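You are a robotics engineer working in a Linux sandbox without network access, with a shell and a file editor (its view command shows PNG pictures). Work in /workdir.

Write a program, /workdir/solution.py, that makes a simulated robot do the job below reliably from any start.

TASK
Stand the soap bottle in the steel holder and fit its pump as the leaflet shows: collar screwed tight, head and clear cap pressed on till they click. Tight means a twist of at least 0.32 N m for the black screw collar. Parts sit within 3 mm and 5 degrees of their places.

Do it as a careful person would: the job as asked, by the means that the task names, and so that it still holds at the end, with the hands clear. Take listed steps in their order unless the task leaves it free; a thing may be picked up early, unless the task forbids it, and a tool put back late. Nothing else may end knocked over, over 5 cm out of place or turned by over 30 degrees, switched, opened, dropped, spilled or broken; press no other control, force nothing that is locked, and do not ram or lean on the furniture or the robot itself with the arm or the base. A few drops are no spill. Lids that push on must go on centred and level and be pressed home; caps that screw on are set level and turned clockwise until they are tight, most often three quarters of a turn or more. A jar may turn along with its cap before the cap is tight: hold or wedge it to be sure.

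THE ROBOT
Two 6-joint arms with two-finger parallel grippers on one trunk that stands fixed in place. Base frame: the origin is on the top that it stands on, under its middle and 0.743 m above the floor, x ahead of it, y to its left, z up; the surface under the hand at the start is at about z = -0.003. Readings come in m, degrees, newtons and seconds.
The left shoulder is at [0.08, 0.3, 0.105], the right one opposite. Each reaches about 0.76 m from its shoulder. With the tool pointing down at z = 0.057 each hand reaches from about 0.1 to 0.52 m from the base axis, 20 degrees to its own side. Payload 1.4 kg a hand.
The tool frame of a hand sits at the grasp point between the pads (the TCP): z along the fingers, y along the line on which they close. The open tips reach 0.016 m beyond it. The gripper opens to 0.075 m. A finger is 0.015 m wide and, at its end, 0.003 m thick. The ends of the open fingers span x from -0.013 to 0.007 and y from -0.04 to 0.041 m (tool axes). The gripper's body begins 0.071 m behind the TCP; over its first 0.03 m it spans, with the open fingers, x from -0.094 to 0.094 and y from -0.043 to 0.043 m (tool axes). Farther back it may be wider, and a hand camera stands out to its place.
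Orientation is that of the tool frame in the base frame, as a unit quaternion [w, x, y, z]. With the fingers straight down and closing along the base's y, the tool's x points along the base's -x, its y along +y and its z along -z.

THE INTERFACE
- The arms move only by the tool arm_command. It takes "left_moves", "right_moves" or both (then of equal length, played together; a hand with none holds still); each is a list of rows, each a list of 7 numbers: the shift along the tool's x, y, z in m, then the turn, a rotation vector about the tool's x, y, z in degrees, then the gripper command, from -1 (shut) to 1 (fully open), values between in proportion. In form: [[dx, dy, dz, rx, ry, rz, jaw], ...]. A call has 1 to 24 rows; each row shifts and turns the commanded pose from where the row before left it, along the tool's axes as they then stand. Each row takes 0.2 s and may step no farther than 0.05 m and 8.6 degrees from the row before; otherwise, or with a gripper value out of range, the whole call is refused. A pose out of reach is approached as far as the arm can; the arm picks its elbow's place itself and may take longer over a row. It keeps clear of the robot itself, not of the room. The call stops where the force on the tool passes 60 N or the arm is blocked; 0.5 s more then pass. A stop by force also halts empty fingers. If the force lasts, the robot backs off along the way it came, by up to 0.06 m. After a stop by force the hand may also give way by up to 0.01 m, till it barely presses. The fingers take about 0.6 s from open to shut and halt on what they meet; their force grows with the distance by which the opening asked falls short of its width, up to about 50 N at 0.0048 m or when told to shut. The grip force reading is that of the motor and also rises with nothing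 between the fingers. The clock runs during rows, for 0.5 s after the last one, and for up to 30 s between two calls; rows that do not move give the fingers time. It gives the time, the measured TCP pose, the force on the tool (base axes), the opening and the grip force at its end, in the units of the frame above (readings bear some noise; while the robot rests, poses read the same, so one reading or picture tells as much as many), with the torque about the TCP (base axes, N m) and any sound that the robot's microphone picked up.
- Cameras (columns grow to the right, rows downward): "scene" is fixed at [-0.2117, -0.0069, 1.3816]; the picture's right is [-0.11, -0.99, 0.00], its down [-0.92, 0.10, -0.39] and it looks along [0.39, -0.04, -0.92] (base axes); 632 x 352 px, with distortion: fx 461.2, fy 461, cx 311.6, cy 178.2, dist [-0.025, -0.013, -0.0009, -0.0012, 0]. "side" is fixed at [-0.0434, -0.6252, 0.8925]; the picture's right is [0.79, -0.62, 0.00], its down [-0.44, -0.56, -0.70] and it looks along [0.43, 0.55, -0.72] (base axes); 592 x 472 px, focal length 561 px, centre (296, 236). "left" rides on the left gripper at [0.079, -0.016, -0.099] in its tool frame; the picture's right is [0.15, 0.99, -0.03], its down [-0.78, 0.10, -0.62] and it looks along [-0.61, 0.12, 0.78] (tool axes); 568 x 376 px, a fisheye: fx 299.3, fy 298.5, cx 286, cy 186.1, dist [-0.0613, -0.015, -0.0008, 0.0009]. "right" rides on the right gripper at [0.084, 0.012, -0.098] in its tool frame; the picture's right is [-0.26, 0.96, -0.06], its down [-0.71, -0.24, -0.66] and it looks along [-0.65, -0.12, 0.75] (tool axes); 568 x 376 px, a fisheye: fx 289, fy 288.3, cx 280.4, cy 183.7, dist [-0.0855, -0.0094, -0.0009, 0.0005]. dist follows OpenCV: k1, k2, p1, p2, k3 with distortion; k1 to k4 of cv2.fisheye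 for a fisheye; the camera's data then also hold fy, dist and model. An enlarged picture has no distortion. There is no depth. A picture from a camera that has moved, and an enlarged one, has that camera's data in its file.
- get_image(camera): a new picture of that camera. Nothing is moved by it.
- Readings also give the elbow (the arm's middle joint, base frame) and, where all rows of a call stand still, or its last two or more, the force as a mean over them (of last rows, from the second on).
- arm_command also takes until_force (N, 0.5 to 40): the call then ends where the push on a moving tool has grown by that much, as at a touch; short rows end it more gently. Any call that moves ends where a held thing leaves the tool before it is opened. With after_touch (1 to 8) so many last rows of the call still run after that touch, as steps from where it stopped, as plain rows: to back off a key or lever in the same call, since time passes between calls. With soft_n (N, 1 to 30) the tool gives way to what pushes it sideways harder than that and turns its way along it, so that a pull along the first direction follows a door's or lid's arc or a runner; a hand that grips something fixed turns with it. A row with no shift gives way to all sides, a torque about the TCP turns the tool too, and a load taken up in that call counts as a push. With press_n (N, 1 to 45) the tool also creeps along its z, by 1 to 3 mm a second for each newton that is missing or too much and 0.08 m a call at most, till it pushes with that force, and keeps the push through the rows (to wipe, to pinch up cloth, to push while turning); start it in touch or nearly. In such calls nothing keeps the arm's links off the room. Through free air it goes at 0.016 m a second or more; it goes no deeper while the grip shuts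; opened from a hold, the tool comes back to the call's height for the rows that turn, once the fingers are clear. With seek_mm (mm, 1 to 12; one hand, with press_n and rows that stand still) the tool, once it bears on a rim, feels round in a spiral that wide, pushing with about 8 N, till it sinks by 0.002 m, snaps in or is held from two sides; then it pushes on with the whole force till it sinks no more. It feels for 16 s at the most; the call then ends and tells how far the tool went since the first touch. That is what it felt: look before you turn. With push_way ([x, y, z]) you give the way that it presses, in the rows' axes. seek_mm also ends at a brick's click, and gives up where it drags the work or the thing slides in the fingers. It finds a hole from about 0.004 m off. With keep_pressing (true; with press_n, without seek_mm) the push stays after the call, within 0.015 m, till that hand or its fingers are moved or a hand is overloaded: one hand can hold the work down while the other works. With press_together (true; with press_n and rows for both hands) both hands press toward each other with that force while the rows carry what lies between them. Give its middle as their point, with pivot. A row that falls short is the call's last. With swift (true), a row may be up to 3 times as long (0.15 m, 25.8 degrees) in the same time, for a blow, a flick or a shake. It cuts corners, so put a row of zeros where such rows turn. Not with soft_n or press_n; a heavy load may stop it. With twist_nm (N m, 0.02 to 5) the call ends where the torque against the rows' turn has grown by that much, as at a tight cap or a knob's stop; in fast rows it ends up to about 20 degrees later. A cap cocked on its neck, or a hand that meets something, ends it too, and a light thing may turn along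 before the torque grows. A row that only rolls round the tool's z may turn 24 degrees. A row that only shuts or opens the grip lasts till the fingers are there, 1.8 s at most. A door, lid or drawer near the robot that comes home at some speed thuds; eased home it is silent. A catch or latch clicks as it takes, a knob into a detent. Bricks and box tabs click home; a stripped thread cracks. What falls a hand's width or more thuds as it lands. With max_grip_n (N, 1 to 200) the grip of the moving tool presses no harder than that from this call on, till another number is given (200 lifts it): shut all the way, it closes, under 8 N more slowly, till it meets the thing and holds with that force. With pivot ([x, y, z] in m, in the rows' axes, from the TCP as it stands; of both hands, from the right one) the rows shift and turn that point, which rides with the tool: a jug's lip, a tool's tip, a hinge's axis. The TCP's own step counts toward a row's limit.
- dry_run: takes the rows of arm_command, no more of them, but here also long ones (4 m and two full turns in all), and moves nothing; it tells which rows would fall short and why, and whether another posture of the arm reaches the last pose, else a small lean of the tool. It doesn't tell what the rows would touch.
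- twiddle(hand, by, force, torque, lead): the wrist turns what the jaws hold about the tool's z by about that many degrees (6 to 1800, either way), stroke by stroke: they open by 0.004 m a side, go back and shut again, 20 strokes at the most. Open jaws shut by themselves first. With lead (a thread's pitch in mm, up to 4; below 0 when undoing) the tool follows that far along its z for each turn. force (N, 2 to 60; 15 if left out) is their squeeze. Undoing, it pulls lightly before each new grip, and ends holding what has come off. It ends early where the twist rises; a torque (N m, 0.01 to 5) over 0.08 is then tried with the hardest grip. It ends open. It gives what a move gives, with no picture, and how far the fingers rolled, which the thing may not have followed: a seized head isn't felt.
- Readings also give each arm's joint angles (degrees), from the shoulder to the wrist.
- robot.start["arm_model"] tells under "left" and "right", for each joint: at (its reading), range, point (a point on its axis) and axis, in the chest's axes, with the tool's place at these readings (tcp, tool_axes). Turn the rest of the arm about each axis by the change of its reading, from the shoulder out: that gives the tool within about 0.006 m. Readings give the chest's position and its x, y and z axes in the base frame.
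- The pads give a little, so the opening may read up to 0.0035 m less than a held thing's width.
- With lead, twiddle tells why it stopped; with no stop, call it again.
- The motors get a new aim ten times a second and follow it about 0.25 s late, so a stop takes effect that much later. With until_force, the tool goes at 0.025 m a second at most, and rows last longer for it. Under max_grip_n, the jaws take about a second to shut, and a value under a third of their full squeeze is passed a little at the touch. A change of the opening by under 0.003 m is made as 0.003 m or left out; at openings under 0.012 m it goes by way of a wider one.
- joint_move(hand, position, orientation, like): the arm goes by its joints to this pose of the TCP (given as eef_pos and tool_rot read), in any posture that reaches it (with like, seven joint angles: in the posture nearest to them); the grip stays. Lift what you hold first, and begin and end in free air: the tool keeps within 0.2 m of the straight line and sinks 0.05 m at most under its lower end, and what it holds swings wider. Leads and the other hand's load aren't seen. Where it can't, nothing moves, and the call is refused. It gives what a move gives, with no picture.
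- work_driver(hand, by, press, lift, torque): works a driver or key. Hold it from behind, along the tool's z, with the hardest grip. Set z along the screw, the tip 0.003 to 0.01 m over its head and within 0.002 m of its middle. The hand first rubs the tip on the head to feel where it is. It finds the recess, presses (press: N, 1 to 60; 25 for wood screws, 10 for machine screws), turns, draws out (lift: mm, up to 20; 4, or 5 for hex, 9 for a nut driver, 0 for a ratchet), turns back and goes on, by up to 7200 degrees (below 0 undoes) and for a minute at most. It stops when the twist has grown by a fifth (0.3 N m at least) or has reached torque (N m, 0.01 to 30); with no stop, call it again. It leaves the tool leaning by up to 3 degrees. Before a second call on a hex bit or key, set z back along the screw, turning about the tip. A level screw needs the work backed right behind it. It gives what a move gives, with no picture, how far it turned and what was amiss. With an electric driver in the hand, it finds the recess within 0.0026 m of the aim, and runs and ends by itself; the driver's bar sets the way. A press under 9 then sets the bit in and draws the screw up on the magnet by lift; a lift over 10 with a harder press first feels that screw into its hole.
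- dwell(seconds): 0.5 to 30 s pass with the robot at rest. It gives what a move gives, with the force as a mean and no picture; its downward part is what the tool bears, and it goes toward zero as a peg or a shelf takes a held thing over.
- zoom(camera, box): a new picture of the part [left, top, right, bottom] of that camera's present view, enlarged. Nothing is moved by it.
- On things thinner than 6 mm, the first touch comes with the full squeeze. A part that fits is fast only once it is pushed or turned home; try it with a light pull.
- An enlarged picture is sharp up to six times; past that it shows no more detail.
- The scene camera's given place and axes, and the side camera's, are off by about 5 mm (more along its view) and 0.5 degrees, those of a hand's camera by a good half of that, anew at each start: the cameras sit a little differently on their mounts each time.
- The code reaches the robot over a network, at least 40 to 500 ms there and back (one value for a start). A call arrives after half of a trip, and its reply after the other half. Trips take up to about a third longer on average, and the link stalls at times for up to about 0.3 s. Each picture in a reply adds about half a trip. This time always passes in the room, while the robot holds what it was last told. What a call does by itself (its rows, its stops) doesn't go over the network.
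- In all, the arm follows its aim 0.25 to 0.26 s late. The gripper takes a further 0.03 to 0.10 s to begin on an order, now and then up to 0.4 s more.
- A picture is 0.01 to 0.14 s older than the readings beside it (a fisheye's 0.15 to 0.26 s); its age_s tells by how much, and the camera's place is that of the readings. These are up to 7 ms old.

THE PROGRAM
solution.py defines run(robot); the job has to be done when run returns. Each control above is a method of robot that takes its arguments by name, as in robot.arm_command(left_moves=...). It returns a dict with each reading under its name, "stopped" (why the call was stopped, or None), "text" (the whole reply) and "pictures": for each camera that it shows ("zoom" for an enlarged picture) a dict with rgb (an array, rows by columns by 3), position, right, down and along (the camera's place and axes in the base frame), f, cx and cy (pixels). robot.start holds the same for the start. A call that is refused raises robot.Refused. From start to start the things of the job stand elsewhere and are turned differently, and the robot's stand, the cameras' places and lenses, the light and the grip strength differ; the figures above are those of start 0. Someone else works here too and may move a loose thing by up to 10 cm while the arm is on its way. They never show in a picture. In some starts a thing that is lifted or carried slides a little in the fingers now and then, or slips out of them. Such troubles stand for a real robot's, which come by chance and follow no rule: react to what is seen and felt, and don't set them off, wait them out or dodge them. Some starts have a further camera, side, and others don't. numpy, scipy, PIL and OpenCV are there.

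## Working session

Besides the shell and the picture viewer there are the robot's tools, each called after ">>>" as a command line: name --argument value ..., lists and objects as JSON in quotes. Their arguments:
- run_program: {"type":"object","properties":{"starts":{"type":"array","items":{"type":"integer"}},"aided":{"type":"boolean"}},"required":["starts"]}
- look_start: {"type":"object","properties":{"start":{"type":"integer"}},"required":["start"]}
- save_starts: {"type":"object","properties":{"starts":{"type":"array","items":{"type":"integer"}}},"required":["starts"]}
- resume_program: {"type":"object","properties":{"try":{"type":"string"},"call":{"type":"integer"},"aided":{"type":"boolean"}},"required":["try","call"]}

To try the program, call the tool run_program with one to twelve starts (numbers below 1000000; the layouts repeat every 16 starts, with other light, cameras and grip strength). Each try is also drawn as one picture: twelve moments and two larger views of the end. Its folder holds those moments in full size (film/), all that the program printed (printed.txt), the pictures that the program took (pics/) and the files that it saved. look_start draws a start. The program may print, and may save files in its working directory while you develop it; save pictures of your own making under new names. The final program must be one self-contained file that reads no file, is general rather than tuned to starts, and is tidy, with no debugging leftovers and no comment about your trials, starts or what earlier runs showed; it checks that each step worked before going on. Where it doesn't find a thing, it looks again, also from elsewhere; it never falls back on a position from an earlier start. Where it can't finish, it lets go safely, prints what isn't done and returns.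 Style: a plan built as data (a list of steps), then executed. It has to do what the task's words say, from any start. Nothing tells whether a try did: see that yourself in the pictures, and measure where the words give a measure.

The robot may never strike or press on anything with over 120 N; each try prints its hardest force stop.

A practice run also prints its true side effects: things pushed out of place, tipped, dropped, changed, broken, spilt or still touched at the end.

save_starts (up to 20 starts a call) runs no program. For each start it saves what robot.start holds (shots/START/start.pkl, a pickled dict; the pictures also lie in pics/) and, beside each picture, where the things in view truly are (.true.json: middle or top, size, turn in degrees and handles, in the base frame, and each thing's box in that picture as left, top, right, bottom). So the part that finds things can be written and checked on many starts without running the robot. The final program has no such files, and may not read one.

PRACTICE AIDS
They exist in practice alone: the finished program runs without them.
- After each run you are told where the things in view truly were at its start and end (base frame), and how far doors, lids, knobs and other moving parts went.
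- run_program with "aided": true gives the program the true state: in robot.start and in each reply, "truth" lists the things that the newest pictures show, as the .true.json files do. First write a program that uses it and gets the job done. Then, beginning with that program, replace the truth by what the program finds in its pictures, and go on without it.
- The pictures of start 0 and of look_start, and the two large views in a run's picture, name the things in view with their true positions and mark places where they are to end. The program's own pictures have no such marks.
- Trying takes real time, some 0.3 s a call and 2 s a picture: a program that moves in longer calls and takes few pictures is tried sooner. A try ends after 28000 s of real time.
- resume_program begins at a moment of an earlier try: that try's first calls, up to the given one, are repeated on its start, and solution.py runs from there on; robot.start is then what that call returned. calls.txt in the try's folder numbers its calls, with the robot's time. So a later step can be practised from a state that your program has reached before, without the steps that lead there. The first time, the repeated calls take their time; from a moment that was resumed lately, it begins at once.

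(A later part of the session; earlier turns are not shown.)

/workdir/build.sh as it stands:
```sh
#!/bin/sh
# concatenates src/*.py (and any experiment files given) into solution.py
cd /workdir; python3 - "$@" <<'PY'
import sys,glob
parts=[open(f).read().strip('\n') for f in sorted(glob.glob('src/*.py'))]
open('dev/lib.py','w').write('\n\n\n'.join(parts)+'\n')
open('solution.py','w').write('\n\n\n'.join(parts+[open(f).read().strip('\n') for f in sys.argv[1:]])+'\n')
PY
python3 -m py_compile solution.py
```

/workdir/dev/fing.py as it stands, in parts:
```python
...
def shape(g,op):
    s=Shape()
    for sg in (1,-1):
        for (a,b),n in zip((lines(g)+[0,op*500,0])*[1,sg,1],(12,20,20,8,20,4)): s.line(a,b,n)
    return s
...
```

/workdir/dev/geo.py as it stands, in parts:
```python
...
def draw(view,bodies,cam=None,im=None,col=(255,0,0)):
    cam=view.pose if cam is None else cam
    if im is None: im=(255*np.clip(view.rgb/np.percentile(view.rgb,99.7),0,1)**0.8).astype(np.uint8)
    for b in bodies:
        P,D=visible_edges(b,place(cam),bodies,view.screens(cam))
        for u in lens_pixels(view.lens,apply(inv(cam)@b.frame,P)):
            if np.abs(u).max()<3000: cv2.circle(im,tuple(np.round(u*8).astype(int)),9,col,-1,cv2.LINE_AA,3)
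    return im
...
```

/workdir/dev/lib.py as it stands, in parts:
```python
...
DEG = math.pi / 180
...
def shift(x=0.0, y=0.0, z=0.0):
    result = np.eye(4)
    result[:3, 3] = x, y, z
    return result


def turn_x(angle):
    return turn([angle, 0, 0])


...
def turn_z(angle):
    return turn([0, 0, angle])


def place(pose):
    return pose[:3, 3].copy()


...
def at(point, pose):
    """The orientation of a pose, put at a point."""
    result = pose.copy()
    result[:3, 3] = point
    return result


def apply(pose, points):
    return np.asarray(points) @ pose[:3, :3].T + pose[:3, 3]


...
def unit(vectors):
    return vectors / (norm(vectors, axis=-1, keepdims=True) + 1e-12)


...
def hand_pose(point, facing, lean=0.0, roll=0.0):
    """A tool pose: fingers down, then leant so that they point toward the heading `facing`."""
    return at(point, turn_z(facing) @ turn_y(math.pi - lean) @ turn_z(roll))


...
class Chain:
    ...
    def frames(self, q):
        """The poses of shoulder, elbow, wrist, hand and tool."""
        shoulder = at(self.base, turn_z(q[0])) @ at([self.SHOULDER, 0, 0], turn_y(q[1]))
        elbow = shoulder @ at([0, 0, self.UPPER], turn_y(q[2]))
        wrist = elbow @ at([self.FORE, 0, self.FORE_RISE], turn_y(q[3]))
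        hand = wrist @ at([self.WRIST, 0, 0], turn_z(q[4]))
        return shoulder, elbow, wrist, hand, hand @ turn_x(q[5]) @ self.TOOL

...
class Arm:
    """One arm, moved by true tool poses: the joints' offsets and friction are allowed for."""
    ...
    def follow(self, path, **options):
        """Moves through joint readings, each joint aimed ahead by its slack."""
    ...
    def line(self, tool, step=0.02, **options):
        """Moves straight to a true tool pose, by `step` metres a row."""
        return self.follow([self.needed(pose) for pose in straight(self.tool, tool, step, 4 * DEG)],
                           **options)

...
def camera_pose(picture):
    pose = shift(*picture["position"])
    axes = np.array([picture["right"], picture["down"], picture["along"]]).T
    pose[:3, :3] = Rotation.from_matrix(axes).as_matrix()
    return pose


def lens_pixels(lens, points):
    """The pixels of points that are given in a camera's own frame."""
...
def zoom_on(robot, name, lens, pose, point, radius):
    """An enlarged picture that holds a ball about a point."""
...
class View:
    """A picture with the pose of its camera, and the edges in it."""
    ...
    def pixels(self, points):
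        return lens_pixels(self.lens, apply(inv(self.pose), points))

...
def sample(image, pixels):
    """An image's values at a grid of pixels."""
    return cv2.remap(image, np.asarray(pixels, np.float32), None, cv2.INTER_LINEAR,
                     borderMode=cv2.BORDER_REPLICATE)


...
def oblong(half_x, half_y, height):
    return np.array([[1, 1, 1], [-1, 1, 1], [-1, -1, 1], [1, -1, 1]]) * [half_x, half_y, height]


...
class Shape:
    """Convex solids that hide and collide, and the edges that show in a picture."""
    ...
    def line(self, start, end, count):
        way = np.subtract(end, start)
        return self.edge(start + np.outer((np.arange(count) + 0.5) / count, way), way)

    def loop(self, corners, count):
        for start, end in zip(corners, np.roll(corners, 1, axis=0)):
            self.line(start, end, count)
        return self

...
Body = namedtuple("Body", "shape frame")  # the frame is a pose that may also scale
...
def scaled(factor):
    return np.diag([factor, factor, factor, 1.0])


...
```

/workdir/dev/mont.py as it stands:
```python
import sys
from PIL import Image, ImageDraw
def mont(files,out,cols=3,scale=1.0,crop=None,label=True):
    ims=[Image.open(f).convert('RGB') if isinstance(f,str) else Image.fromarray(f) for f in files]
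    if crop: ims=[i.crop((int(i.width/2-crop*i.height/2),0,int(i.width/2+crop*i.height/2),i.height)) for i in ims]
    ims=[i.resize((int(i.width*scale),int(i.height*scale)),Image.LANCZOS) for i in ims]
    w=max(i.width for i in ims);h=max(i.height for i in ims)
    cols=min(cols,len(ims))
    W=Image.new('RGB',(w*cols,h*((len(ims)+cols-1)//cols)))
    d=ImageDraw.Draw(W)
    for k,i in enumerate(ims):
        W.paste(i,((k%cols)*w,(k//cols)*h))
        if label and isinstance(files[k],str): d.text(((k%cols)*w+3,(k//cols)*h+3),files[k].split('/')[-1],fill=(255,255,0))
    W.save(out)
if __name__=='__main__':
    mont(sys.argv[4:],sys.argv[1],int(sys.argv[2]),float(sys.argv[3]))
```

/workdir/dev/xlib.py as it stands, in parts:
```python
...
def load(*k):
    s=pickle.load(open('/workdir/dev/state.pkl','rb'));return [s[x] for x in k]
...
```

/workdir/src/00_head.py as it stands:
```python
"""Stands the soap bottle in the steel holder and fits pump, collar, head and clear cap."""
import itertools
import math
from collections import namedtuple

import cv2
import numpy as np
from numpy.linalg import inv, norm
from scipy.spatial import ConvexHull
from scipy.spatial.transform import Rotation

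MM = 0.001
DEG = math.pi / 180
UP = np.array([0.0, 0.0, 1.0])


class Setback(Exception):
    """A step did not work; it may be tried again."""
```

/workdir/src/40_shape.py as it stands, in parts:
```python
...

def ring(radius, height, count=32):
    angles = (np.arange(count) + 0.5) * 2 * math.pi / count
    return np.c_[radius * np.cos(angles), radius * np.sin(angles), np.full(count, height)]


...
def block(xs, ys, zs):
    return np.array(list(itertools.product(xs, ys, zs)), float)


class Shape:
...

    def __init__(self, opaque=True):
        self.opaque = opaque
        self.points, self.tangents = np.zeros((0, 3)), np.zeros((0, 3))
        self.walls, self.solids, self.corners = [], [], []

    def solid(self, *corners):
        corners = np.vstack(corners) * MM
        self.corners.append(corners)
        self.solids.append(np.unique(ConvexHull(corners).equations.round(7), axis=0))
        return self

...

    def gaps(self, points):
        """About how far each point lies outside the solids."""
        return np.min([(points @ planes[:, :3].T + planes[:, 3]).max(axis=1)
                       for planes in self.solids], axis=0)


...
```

View /workdir/v/ortho14.png

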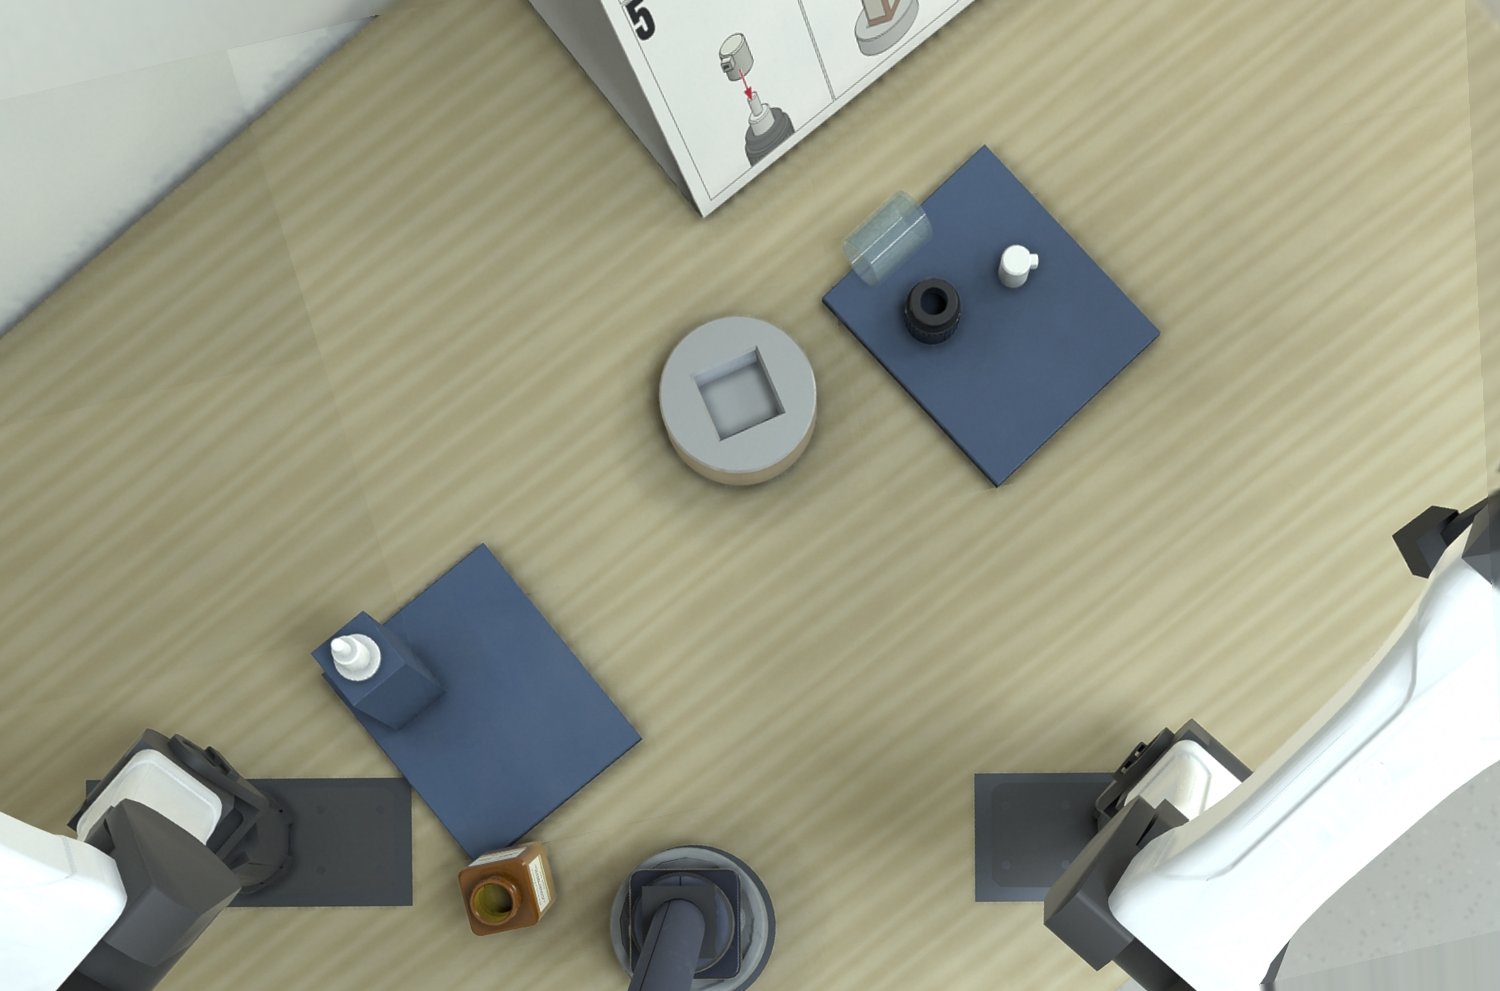

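```bash
cd /workdir && cat > dev/tr.py <<'E'
import json,glob,pickle,sys; sys.path.insert(0,'dev')
from lib import *
def truths(s):
    T={}
    for f in glob.glob(f'shots/{s}/**/*.true.json',recursive=True):
        j=json.load(open(f)); j=j if isinstance(j,list) else j.get('things',j)
        for t in j: T[t['name']]=t
    return T
def short(T): return {(n if 'board' in n else n.split()[-1]):t for n,t in T.items()}
def level(d,ppm=1500,box=(-.04,.62,-.54,.46)):
    cam=camera_pose(d['lens']);eye=place(cam);pose=at(eye,turn_z(-90*DEG)@turn_x(math.pi))
    lens=dict(f=ppm*eye[2],cx=(box[3]-eye[1])*ppm,cy=(box[1]-eye[0])*ppm)
    xs=box[1]-np.arange(int((box[1]-box[0])*ppm))/ppm;ys=box[3]-np.arange(int((box[3]-box[2])*ppm))/ppm
    P=apply(inv(cam),np.dstack([*np.meshgrid(xs,ys,indexing='ij'),np.zeros((len(xs),len(ys)))]))
    base=sample(d['lens']['rgb'],lens_pixels(d['lens'],P)).astype(np.float32);out=base.copy()
    for t in d['tiles']:
        px=lens_pixels(t,P);ok=np.all((px>0)&(px<np.array(t['rgb'].shape[1::-1])-1),axis=2)
        if ok.any(): s=sample(t['rgb'],px)[ok];out[ok]=s*np.median(base[ok]/(s+.5),axis=0)
    return View(dict(lens,rgb=np.clip(out,0,255).astype(np.uint8)),pose)
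E
cat > /tmp/a.py <<'E'
import sys; sys.path.insert(0,'dev')
from tr import *
from geo import draw
from mont import mont
np.set_printoptions(precision=2,suppress=True,linewidth=200)
ims=[]
for s in range(16):
    d=pickle.load(open(f'data/survey{s}.pkl','rb'));T=short(truths(s));v=level(d)
    b=T['bottle board'];B=at(b['centre'],turn_z(b['yaw']*DEG));sc=T['holder']['size'][0]/.106
    tab=np.median(v.tones.reshape(-1,3),axis=0);o=[]
    for n,r in (('bottle',14),('collar',12),('head',6),('cap',12),('holder',30)):
        u=v.pixels(T[n]['centre']).astype(int);o.append(v.tones[u[1]-r:u[1]+r,u[0]-r:u[0]+r].mean((0,1))-tab)
    L=T['leaflet'];LP=at(L['centre'],turn_z(L['yaw']*DEG))@shift(*(-np.array(L['size'])/2))
    for p in (T['cap board']['centre'],apply(LP,[.06,.03,.05])):
        u=v.pixels(p).astype(int);r=30;o.append(np.median(v.tones[max(u[1]-r,0):u[1]+r,u[0]-r:u[0]+r].reshape(-1,3),axis=0)-tab)
    print(s,(apply(inv(B),T['pump']['centre'])[:2]*1000/sc).round(0),*o)
    if s in (3,8):
        sh=Shape(False)
        for a in (25,30,35): sh.line(np.zeros(3),np.array([0,250*math.tan(a*DEG),250]),40)
        sh.line(np.zeros(3),np.array([420,0,0]),40).line(np.zeros(3),np.array([0,190,0]),20)
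        p=Shape(False).loop(oblong(72.25,86.75,7.6),20).loop(oblong(21,21,108.7)+[-34.3,43.2,0],8).loop(oblong(21,21,7.6)+[-34.3,43.2,0],8)
        B[2,3]=b['foot_top_z'][0]
        ims.append(draw(v,[Body(sh,LP),Body(p,B@scaled(sc))])[:650,250:1250])
mont(ims,'v/a.png',1,1)
E
python3 /tmp/a.py
```

```text
0 [-34.  43.] [-0.61 -1.07 -1.37] [-1.27 -1.11 -0.87] [-0.13 -0.03  0.17] [-0.37 -0.21 -0.03] [-0.18 -0.1   0.1 ] [-0.83 -0.56 -0.22] [0.18 0.24 0.39]
1 [-34.  43.] [-0.6  -0.98 -1.14] [-1.21 -1.15 -0.91] [0.27 0.31 0.52] [-0.32 -0.17  0.1 ] [-0.09 -0.03  0.21] [-0.55 -0.37 -0.02] [0.21 0.24 0.44]
2 [-34.  44.] [-0.63 -0.98 -1.14] [-0.72 -0.71 -0.59] [0.3  0.35 0.53] [-0.28 -0.17  0.02] [-0.31 -0.26 -0.06] [-0.72 -0.56 -0.18] [0.18 0.21 0.37]
3 [-34.  44.] [-0.57 -0.89 -1.06] [-1.05 -0.95 -0.74] [-0.02 -0.01  0.03] [-0.16 -0.03  0.09] [-0.07 -0.    0.17] [-0.87 -0.78 -0.61] [0.24 0.27 0.4 ]
4 [-33.  44.] [-1.09 -1.19 -1.27] [-1.63 -1.54 -1.38] [0.08 0.15 0.29] [-0.43 -0.24 -0.05] [-0.19 -0.11  0.06] [-0.82 -0.62 -0.35] [0.15 0.2  0.32]
5 [-33.  44.] [-0.4  -0.59 -0.85] [-1.3  -1.18 -1.04] [-0.46 -0.32 -0.18] [-0.51 -0.29 -0.09] [-0.33 -0.21 -0.07] [-0.76 -0.49 -0.18] [-0.03  0.08  0.19]
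6 [-34.  44.] [-0.42 -0.78 -1.16] [-1.27 -1.13 -1.01] [-0.23 -0.12 -0.01] [-0.24 -0.05  0.1 ] [-0.05  0.05  0.17] [-0.68 -0.42 -0.16] [0.29 0.38 0.46]
7 [-33.  44.] [-0.46 -0.76 -1.14] [-1.34 -1.19 -1.08] [-0.35 -0.29 -0.26] [-0.32 -0.11  0.05] [-0.3  -0.17 -0.08] [-0.7  -0.42 -0.18] [0.06 0.16 0.21]
8 [-34.  43.] [-0.68 -0.95 -1.3 ] [-1.19 -1.07 -0.86] [-0.1  -0.04  0.07] [-0.3  -0.13  0.08] [-0.2  -0.12  0.04] [-0.64 -0.45 -0.14] [0.3  0.36 0.5 ]
9 [-34.  43.] [-0.54 -0.97 -1.53] [-1.29 -1.24 -1.01] [-0.26 -0.16  0.15] [-0.2  -0.08  0.16] [-0.29 -0.25  0.01] [-0.61 -0.42 -0.01] [0.12 0.14 0.36]
10 [-34.  44.] [-0.48 -0.75 -1.22] [-1.18 -1.05 -0.88] [-0.25 -0.08  0.16] [-0.39 -0.18  0.05] [-0.39 -0.27 -0.09] [-0.76 -0.5  -0.16] [0.15 0.27 0.42]
11 [-34.  43.] [-0.59 -0.85 -1.16] [-1.   -0.97 -0.88] [0.24 0.3  0.43] [-0.31 -0.17  0.04] [-0.13 -0.06  0.11] [-0.34 -0.19  0.01] [0.22 0.26 0.38]
12 [-33.  43.] [-0.47 -0.8  -0.82] [-1.09 -1.02 -0.78] [-0.11 -0.1  -0.05] [-0.23 -0.1   0.07] [-0.15 -0.08  0.13] [-0.58 -0.35 -0.01] [0.14 0.2  0.39]
13 [-35.  43.] [-0.66 -1.01 -1.5 ] [-1.19 -1.07 -0.97] [-0.73 -0.57 -0.46] [-0.06  0.1   0.15] [-0.21 -0.04  0.09] [-0.66 -0.36 -0.16] [0.34 0.48 0.47]
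14 [-34.  44.] [-0.57 -0.73 -1.02] [-1.22 -1.14 -0.91] [0.2  0.27 0.42] [-0.22 -0.08  0.12] [-0.15 -0.08  0.1 ] [-0.71 -0.55 -0.21] [0.26 0.31 0.45]
15 [-34.  43.] [-0.73 -0.99 -1.43] [-1.31 -1.14 -0.95] [-0.58 -0.36 -0.15] [-0.54 -0.28 -0.07] [-0.33 -0.18  0.01] [-0.84 -0.54 -0.25] [0.06 0.19 0.32]
```

View /workdir/v/a.png

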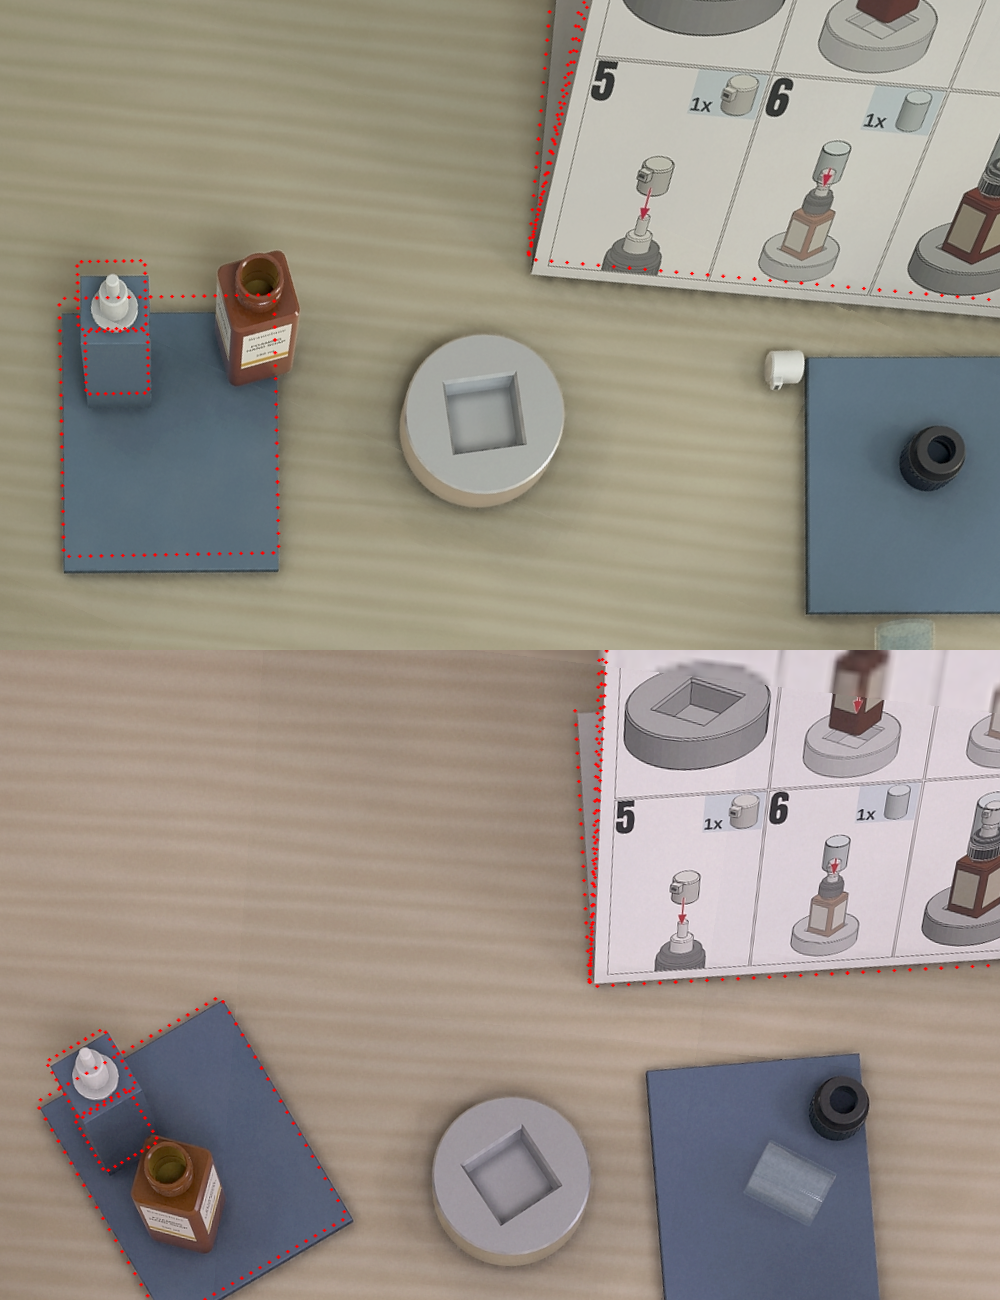

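```bash
cd /workdir
python3 - <<'E'
import re
s=open('src/40_shape.py').read()
s+='''

def board_shape():
    shape = Shape().solid(oblong(72.25, 86.75, 0), oblong(72.25, 86.75, 7.6))
    return shape.loop(oblong(72.25, 86.75, 7.6), 30).loop(oblong(72.25, 86.75, 0), 15)


def rack_shape():
    """The board with the post in which the pump waits."""
    top, foot = (oblong(21, 21, z) + [*POST[:2], 0] for z in (POST[2], 7.6))
    shape = board_shape().solid(top, foot).loop(top, 8)
    for corners in zip(top, foot):
        shape.line(*corners, 12)
    return shape


def leaflet_shape():
    """The leaflet on its wedge, at its largest; the edges are those near its left front corner."""
    side = np.array([[0, 0, 0], [0, 210, 0], [0, 210, 292]])
    slope = unit(side[2])
    shape = Shape().solid(side, side + [460, 0, 0])
    for corner in (np.zeros(3), [10, -0.5, 0] + 6 * slope):
        shape.line(corner, corner + [160, 0, 0], 30).line(corner, corner + 110 * slope, 20)
    return shape
'''
s=s.replace('''def ring(radius''','''POST = np.array([-34.0, 43.5, 108.7])  # the top of the post on its board


def ring(radius''',1)
open('src/40_shape.py','w').write(s)
E
cat dev/fing.py | head -70; ls runs | tail -30; python3 - <<'E'
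import pickle
for s in range(16):
    d=pickle.load(open(f'data/survey{s}.pkl','rb'));p=d['start']['pictures']
    print(s,[round(x,2) for x in d['lens']['position']],round(d['lens']['f']),d['lens']['rgb'].shape,[round(x,2) for x in p['side']['position']] if 'side' in p else None,p['left']['rgb'].shape,round(p['left']['f']),p['left'].get('model'))
E
```

```text
from geo import *
def lines(g):
    # each row: start, end (x, y beyond the pad, z)
    return np.array([[[7,g[0],13],[7,g[1],-9]],[[7,g[2],-18],[g[3],g[4],-50]],[[g[5],g[6],13],[g[7],g[8],-45]],[[4,g[9],g[10]],[-3,g[9],g[10]]],[[g[11],g[12],12],[g[13],g[14],-15]],[[g[15],.3,g[16]],[g[15],1.9,g[16]]]])
def shape(g,op):
    s=Shape()
    for sg in (1,-1):
        for (a,b),n in zip((lines(g)+[0,op*500,0])*[1,sg,1],(12,20,20,8,20,4)): s.line(a,b,n)
    return s
G={}
for s in range(20):
    st=pickle.load(open(f'shots/{s}/start.pkl','rb'))
    class R: start=st
    for h in ('left','right'):
        a=Arm(R,h);G[s,h]=[a.mount,[(View(st['pictures'][h],a.mount),a.opening)]]
for s in (10,5,7,9):
    for p in pickle.load(open(f'runs/006_start{s}/data.pkl','rb'))[2]: G[s,p['h']][1].append((View(p['pic'],G[s,p['h']][0]),p['r'][p['h']+'_opening']))
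g=np.array([3.3,6.5,9,7,20,7,0,7,2,0,16,-9,0,-37,1.5,6,15.5]);g0=g.copy();sp=np.array([3*MM]*3+[.3*DEG]*3);X={}
def okmask(g,op,eye):
    m=[]
    for sg in (1,-1):
        front=sg*eye[1]>op/2+.002
        m+=[np.full(n,v) for n,v in zip((12,20,20,8,20,4),(1,1,front,not front,not front,1))]
    return np.concatenate(m)>0
def pick(g,op,eye):
    s=shape(g,op);m=okmask(g,op,eye);s.points=s.points[m];s.tangents=s.tangents[m];return s
for rep in range(2):
  for k,(M,vs) in G.items():
    v,op=vs[0];b=Body(pick(g,op,place(M)),np.eye(4));best=None
    for dz in (-.005,0,.005):
        v.pose=M@shift(0,0,dz);sc,d=slide(v,[b],30,2);m=v.magnification([0,0,0]);x=np.r_[-d/m,dz,0,0,0]
        r=fit([v],lambda x:([M@from_steps(x)],[b]),sp,(8,6,4,3,3),x)
        if best is None or r.score>best.score: best=r
    X[k]=best.values
  for reach in (12,10,8,8,6,5,4,3,3,2,2,2):
    A=np.eye(len(g))*.3;A[[10,5],[10,5]]=4;bb=-A@(g-g0);S={};sc=[]
    shs={}
    for k,(M,vs) in G.items():
        x=X[k];rows=[]
        for v,op in vs:
            key=(round(op,4),k[1])
            if key not in shs: shs[key]=[pick(g+e*.01,op,place(M)) for e in np.r_[np.zeros((1,len(g))),np.eye(len(g))]]
            sh=shs[key];u,n=edge_pixels(v.lens,inv(M@from_steps(x)),sh[0].points,sh[0].tangents);d,c=v.nearest_edges(u,n,reach)
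            f=lambda s,x:((lens_pixels(v.lens,apply(inv(M@from_steps(x)),s.points))-u)*n).sum(1)
            W=np.sqrt(c/(1+(d/(.35*reach))**2))/1.0;sc.append(np.sqrt((c*d*d).sum()/c.sum()))
            rows.append(np.c_[np.array([f(sh[0],x+1e-3*e)/1e-3 for e in np.diag(sp)]+[f(o,x)/.01 for o in sh[1:]]).T,d]*W[:,None])
        R=np.vstack(rows+[np.c_[np.eye(6),np.zeros((6,len(g))),-x/sp]]);Jx,Jg,d=R[:,:6],R[:,6:-1],R[:,-1];Pi=np.linalg.pinv(Jx);Pm=np.eye(len(d))-Jx@Pi;A+=Jg.T@Pm@Jg;bb+=Jg.T@Pm@d;S[k]=Pi,Jg,d
    dg=np.linalg.solve(A,bb);g=g+dg
    for k,(Pi,Jg,d) in S.items(): X[k]=X[k]+Pi@(d-Jg@dg)*sp
  print(g,np.sqrt(np.diag(inv(A))),np.percentile(sc,[10,50,90,100]))
print(lines(g).round(2).tolist())
E={k:to_steps(G[k][0]@from_steps(X[k])@inv(G[k][0]))/([MM]*3+[DEG]*3) for k in G}
for h in ('left','right'):
    e=np.array([E[s,h] for s in range(20)]);print(h,e.mean(0),e.std(0),E[10,h],np.array([X[s,h]/([MM]*3+[DEG]*3) for s in range(20)]).std(0))
mont([draw(v,[Body(pick(g,op,place(G[k][0])),np.eye(4))],G[k][0]@from_steps(X[k])) for k in ((10,'left'),(5,'right')) for v,op in G[k][1][1:]],'v/a.png',4,.7)
010_start10
011_start10
012_start10
013_start10
014_start10
015_start10
016_start10
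017_start10
018_start10
019_start10
020_start10
021_start10
022_start10
023_start10
024_start0
024_start1
024_start2
024_start3
024_start4
024_start5
024_start6
024_start7
025_start10
025_start11
025_start12
025_start13
025_start14
025_start15
025_start8
025_start9
0 [np.float64(-0.21), np.float64(-0.01), np.float64(1.38)] 461 (352, 632, 3) [np.float64(-0.04), np.float64(-0.63), np.float64(0.89)] (376, 568, 3) 299 fisheye
1 [np.float64(0.18), np.float64(0.03), np.float64(1.15)] 349 (352, 632, 3) [np.float64(0.04), np.float64(-0.92), np.float64(0.73)] (376, 568, 3) 291 fisheye
2 [np.float64(-0.2), np.float64(-0.12), np.float64(1.37)] 466 (352, 632, 3) [np.float64(-0.46), np.float64(-0.64), np.float64(1.07)] (376, 568, 3) 304 fisheye
3 [np.float64(-0.16), np.float64(0.17), np.float64(1.31)] 475 (352, 632, 3) [np.float64(-0.62), np.float64(-0.78), np.float64(1.35)] (376, 568, 3) 296 fisheye
4 [np.float64(0.29), np.float64(0.11), np.float64(1.08)] 341 (352, 632, 3) [np.float64(-0.63), np.float64(-0.96), np.float64(1.36)] (376, 568, 3) 276 fisheye
5 [np.float64(-0.25), np.float64(0.04), np.float64(1.39)] 470 (352, 632, 3) [np.float64(-0.22), np.float64(-0.74), np.float64(0.75)] (376, 568, 3) 299 fisheye
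6 [np.float64(0.05), np.float64(0.15), np.float64(1.07)] 399 (352, 632, 3) [np.float64(-0.15), np.float64(-0.96), np.float64(1.03)] (376, 568, 3) 305 fisheye
7 [np.float64(0.14), np.float64(-0.03), np.float64(1.09)] 455 (352, 632, 3) [np.float64(-0.25), np.float64(-1.25), np.float64(0.46)] (376, 568, 3) 284 fisheye
8 [np.float64(-0.19), np.float64(-0.0), np.float64(1.4)] 457 (352, 632, 3) [np.float64(-0.5), np.float64(-1.27), np.float64(1.12)] (376, 568, 3) 292 fisheye
9 [np.float64(0.0), np.float64(0.09), np.float64(1.1)] 448 (352, 632, 3) [np.float64(-0.26), np.float64(-0.8), np.float64(0.71)] (376, 568, 3) 308 fisheye
10 [np.float64(-0.03), np.float64(0.06), np.float64(1.05)] 466 (352, 632, 3) [np.float64(-0.3), np.float64(-1.03), np.float64(0.8)] (376, 568, 3) 295 fisheye
11 [np.float64(0.25), np.float64(-0.24), np.float64(1.48)] 466 (352, 632, 3) [np.float64(-0.13), np.float64(-1.53), np.float64(1.07)] (376, 568, 3) 302 fisheye
12 [np.float64(-0.04), np.float64(-0.08), np.float64(1.05)] 461 (352, 632, 3) [np.float64(-0.21), np.float64(0.48), np.float64(0.74)] (376, 568, 3) 307 fisheye
13 [np.float64(0.39), np.float64(-0.14), np.float64(1.08)] 352 (352, 632, 3) [np.float64(-0.36), np.float64(0.51), np.float64(0.67)] (376, 568, 3) 292 fisheye
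14 [np.float64(-0.03), np.float64(-0.09), np.float64(1.02)] 385 (352, 632, 3) [np.float64(1.24), np.float64(-0.72), np.float64(0.78)] (376, 568, 3) 293 fisheye
15 [np.float64(0.23), np.float64(-0.35), np.float64(1.49)] 420 (352, 632, 3) [np.float64(-0.36), np.float64(-0.68), np.float64(0.72)] (376, 568, 3) 303 fisheye
```

```bash
cd /workdir && python3 - <<'E'
s=open('src/40_shape.py').read()
s=s.replace('''    def __init__(self, opaque=True):
        self.opaque = opaque
''','''    def __init__(self, opaque=True, berth=0.0):
        """The berth is the extra room that the shape wants round it when it moves."""
        self.opaque, self.berth = opaque, berth * MM
''')
s=s.replace('''    def gaps(self, points):''','''    @functools.cached_property
    def middle(self):
        corners = np.vstack(self.corners)
        return (corners.min(axis=0) + corners.max(axis=0)) / 2

    @functools.cached_property
    def radius(self):
        return norm(np.vstack(self.corners) - self.middle, axis=1).max()

    @functools.cached_property
    def skin(self):
        """Points spread over the surface, corners first."""
        shares = np.array([(a, b, 12 - a - b) for a in range(13) for b in range(13 - a)]) / 12
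        points = np.vstack(self.corners + [(shares @ corners[ConvexHull(corners).simplices])
                                           .reshape(-1, 3) for corners in self.corners])
        kept, spacing = [], 7 * MM + 1.2 * self.berth
        while len(points):
            kept.append(points[0])
            points = points[norm(points - points[0], axis=1) > spacing]
        return np.array(kept)

    def gaps(self, points):''')
s+='''

def finger_shape():
    """One finger in the tool's frame, its pad at y = 0."""
    tip, waist = block((-5, 7), (0, 2.8), (16,)), block((-28, 7), (0.8, 7.6), (-12,))
    shape = Shape(berth=1).solid(tip, waist).solid(waist, block((-75, 7), (3, 25), (-55, -70)))
    return shape.solid(block((-110, -70), (3, 22), (-52, -70)))


def hand_shape(mount):
    """The gripper's body, its motor and its camera, in the tool's frame."""
    camera = apply(mount, block((-16, 16), (-16, 16), (-30, 0)) * MM) / MM
    shape = Shape(berth=5).solid(block((-110, 5), (-60, 60), (-70, -92)))
    shape.solid(ring(30, -90, 10) - [44, 0, 0], ring(30, -200, 10) - [44, 0, 0])
    return shape.solid(camera, block((-15,), (-10, 10), (-95, -125)))


def link_shapes():
    """Upper arm, forearm and wrist, each in the frame of the joint before it."""
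    def hub(x, z, radius, half):
        return np.vstack([ring(radius, y, 8)[:, [0, 2, 1]] + [x, 0, z] for y in (-half, half)])
    upper = Shape(berth=10).solid(hub(0, 0, 36, 48)).solid(hub(0, 0, 30, 30), hub(0, 264, 30, 30))
    fore = Shape(berth=10).solid(hub(0, 0, 36, 48), hub(40, 60, 32, 34))
    wrist = Shape(berth=10).solid(hub(0, 0, 34, 38), block((15, 100), (-32, 32), (30, 110)))
    return upper, fore.solid(hub(40, 60, 28, 26), hub(245, 60, 30, 30)), wrist
'''
open('src/40_shape.py','w').write(s)
s=open('src/00_head.py').read().replace('import itertools','import functools\nimport itertools')
open('src/00_head.py','w').write(s)
E
cat > dev/x13.py <<'E'
import pickle
def run(robot):
    A={h:Arm(robot,h) for h in ('left','right')};D=[]
    a=A['right']
    a.line(shift(0,0,0.015)@a.tool); a.line(hand_pose(place(a.tool)+[0,0,.08],0,20*DEG))
    lens=robot.start['pictures']['side']
    for q in ([-40,10,-10,70,0,0],[-40,10,-10,70,0,90],[-40,10,-10,70,60,0],[10,10,-10,70,0,0]):
        a.follow(np.linspace(a.q,np.array(q)*DEG,23)[1:])
        for cam in ('side','scene'):
            lens=robot.start['pictures'][cam]
            for X,r in ((apply(a.tool,[-.04,0,-.12]),.16),((place(a.tool)+a.chain.base)/2+[0,0,.1],.33)):
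                D.append(dict(pic=zoom_on(robot,cam,lens,camera_pose(lens),X,r),q=a.q,cam=cam))
    pickle.dump((robot.start,D),open('data.pkl','wb'))
E
./build.sh dev/x13.py
```

```text
(no output)
```

>>> run_program --starts '[10]' --aided true

```text
start 10: the program ran to its end; ended at 24 s after 22 calls; force stops 0; side effects: none; picture: runs/026_start10/film.png
truly, at the start (base frame, m): steel holder middle [0.256, -0.018, 0.006], turned 171.0 degrees; hand soap bottle middle [0.358, 0.14, 0.05], turned -110.0 degrees; foaming pump middle [0.348, 0.202, 0.07], turned -2.0 degrees; black screw collar middle [0.325, -0.275, 0.011], turned 64.0 degrees; white pump head middle [0.266, -0.172, 0.008], turned -69.0 degrees; clear cap middle [0.223, -0.261, 0.016], turned 108.0 degrees; pump leaflet middle [0.517, -0.305, 0.121], turned -88.0 degrees; bottle board middle [0.306, 0.167, 0.044], turned -88.0 degrees; cap board middle [0.264, -0.235, -0.006], turned -71.0 degrees
truly, at the end (base frame, m): steel holder middle [0.256, -0.018, 0.006], turned 171.0 degrees; hand soap bottle middle [0.358, 0.14, 0.05], turned -110.0 degrees; foaming pump middle [0.348, 0.202, 0.07], turned -2.0 degrees; black screw collar middle [0.325, -0.275, 0.011], turned 64.0 degrees; white pump head middle [0.266, -0.172, 0.008], turned -69.0 degrees; clear cap middle [0.223, -0.261, 0.016], turned 108.0 degrees; pump leaflet middle [0.517, -0.305, 0.121], turned -88.0 degrees; bottle board middle [0.306, 0.167, 0.044], turned -88.0 degrees; cap board middle [0.264, -0.235, -0.006], turned -71.0 degrees
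```

```bash
cd /workdir && cat > /tmp/a.py <<'E'
import sys; sys.path.insert(0,'dev')
from tr import *
from mont import mont
st,D=pickle.load(open('runs/026_start10/data.pkl','rb'))
class R: start=st
a=Arm(R,'right');a.offset=np.array([-1.7,1.2,-.65,2.3,-.6,-.37])*DEG
F,H,L=finger_shape(),hand_shape(a.mount),link_shapes();print([len(s.skin) for s in (F,H,*L)])
ims=[]
for d in D:
    v=View(d['pic'],camera_pose(d['pic']));fr=a.chain.frames(d['q']+a.offset);im=(255*(v.rgb/255)**.7).astype(np.uint8)
    for b in [Body(s,f) for s,f in zip(L,fr)]+[Body(H,fr[4])]+[Body(F,fr[4]@np.diag([1,s,1,1])@shift(0,.0375,0)) for s in (1,-1)]:
        for c in b.shape.corners: cv2.polylines(im,[cv2.convexHull(v.pixels(apply(b.frame,c)).astype(np.int32))],True,(255,0,0),1)
    ims.append(im)
mont([ims[i] for i in (0,4,8,12,13,5)],'v/a.png',3,.85)
mont([ims[i] for i in (3,14,10,15)],'v/b.png',2,.85)
E
python3 /tmp/a.py
```

```text
[160, 345, 166, 190, 115]
```

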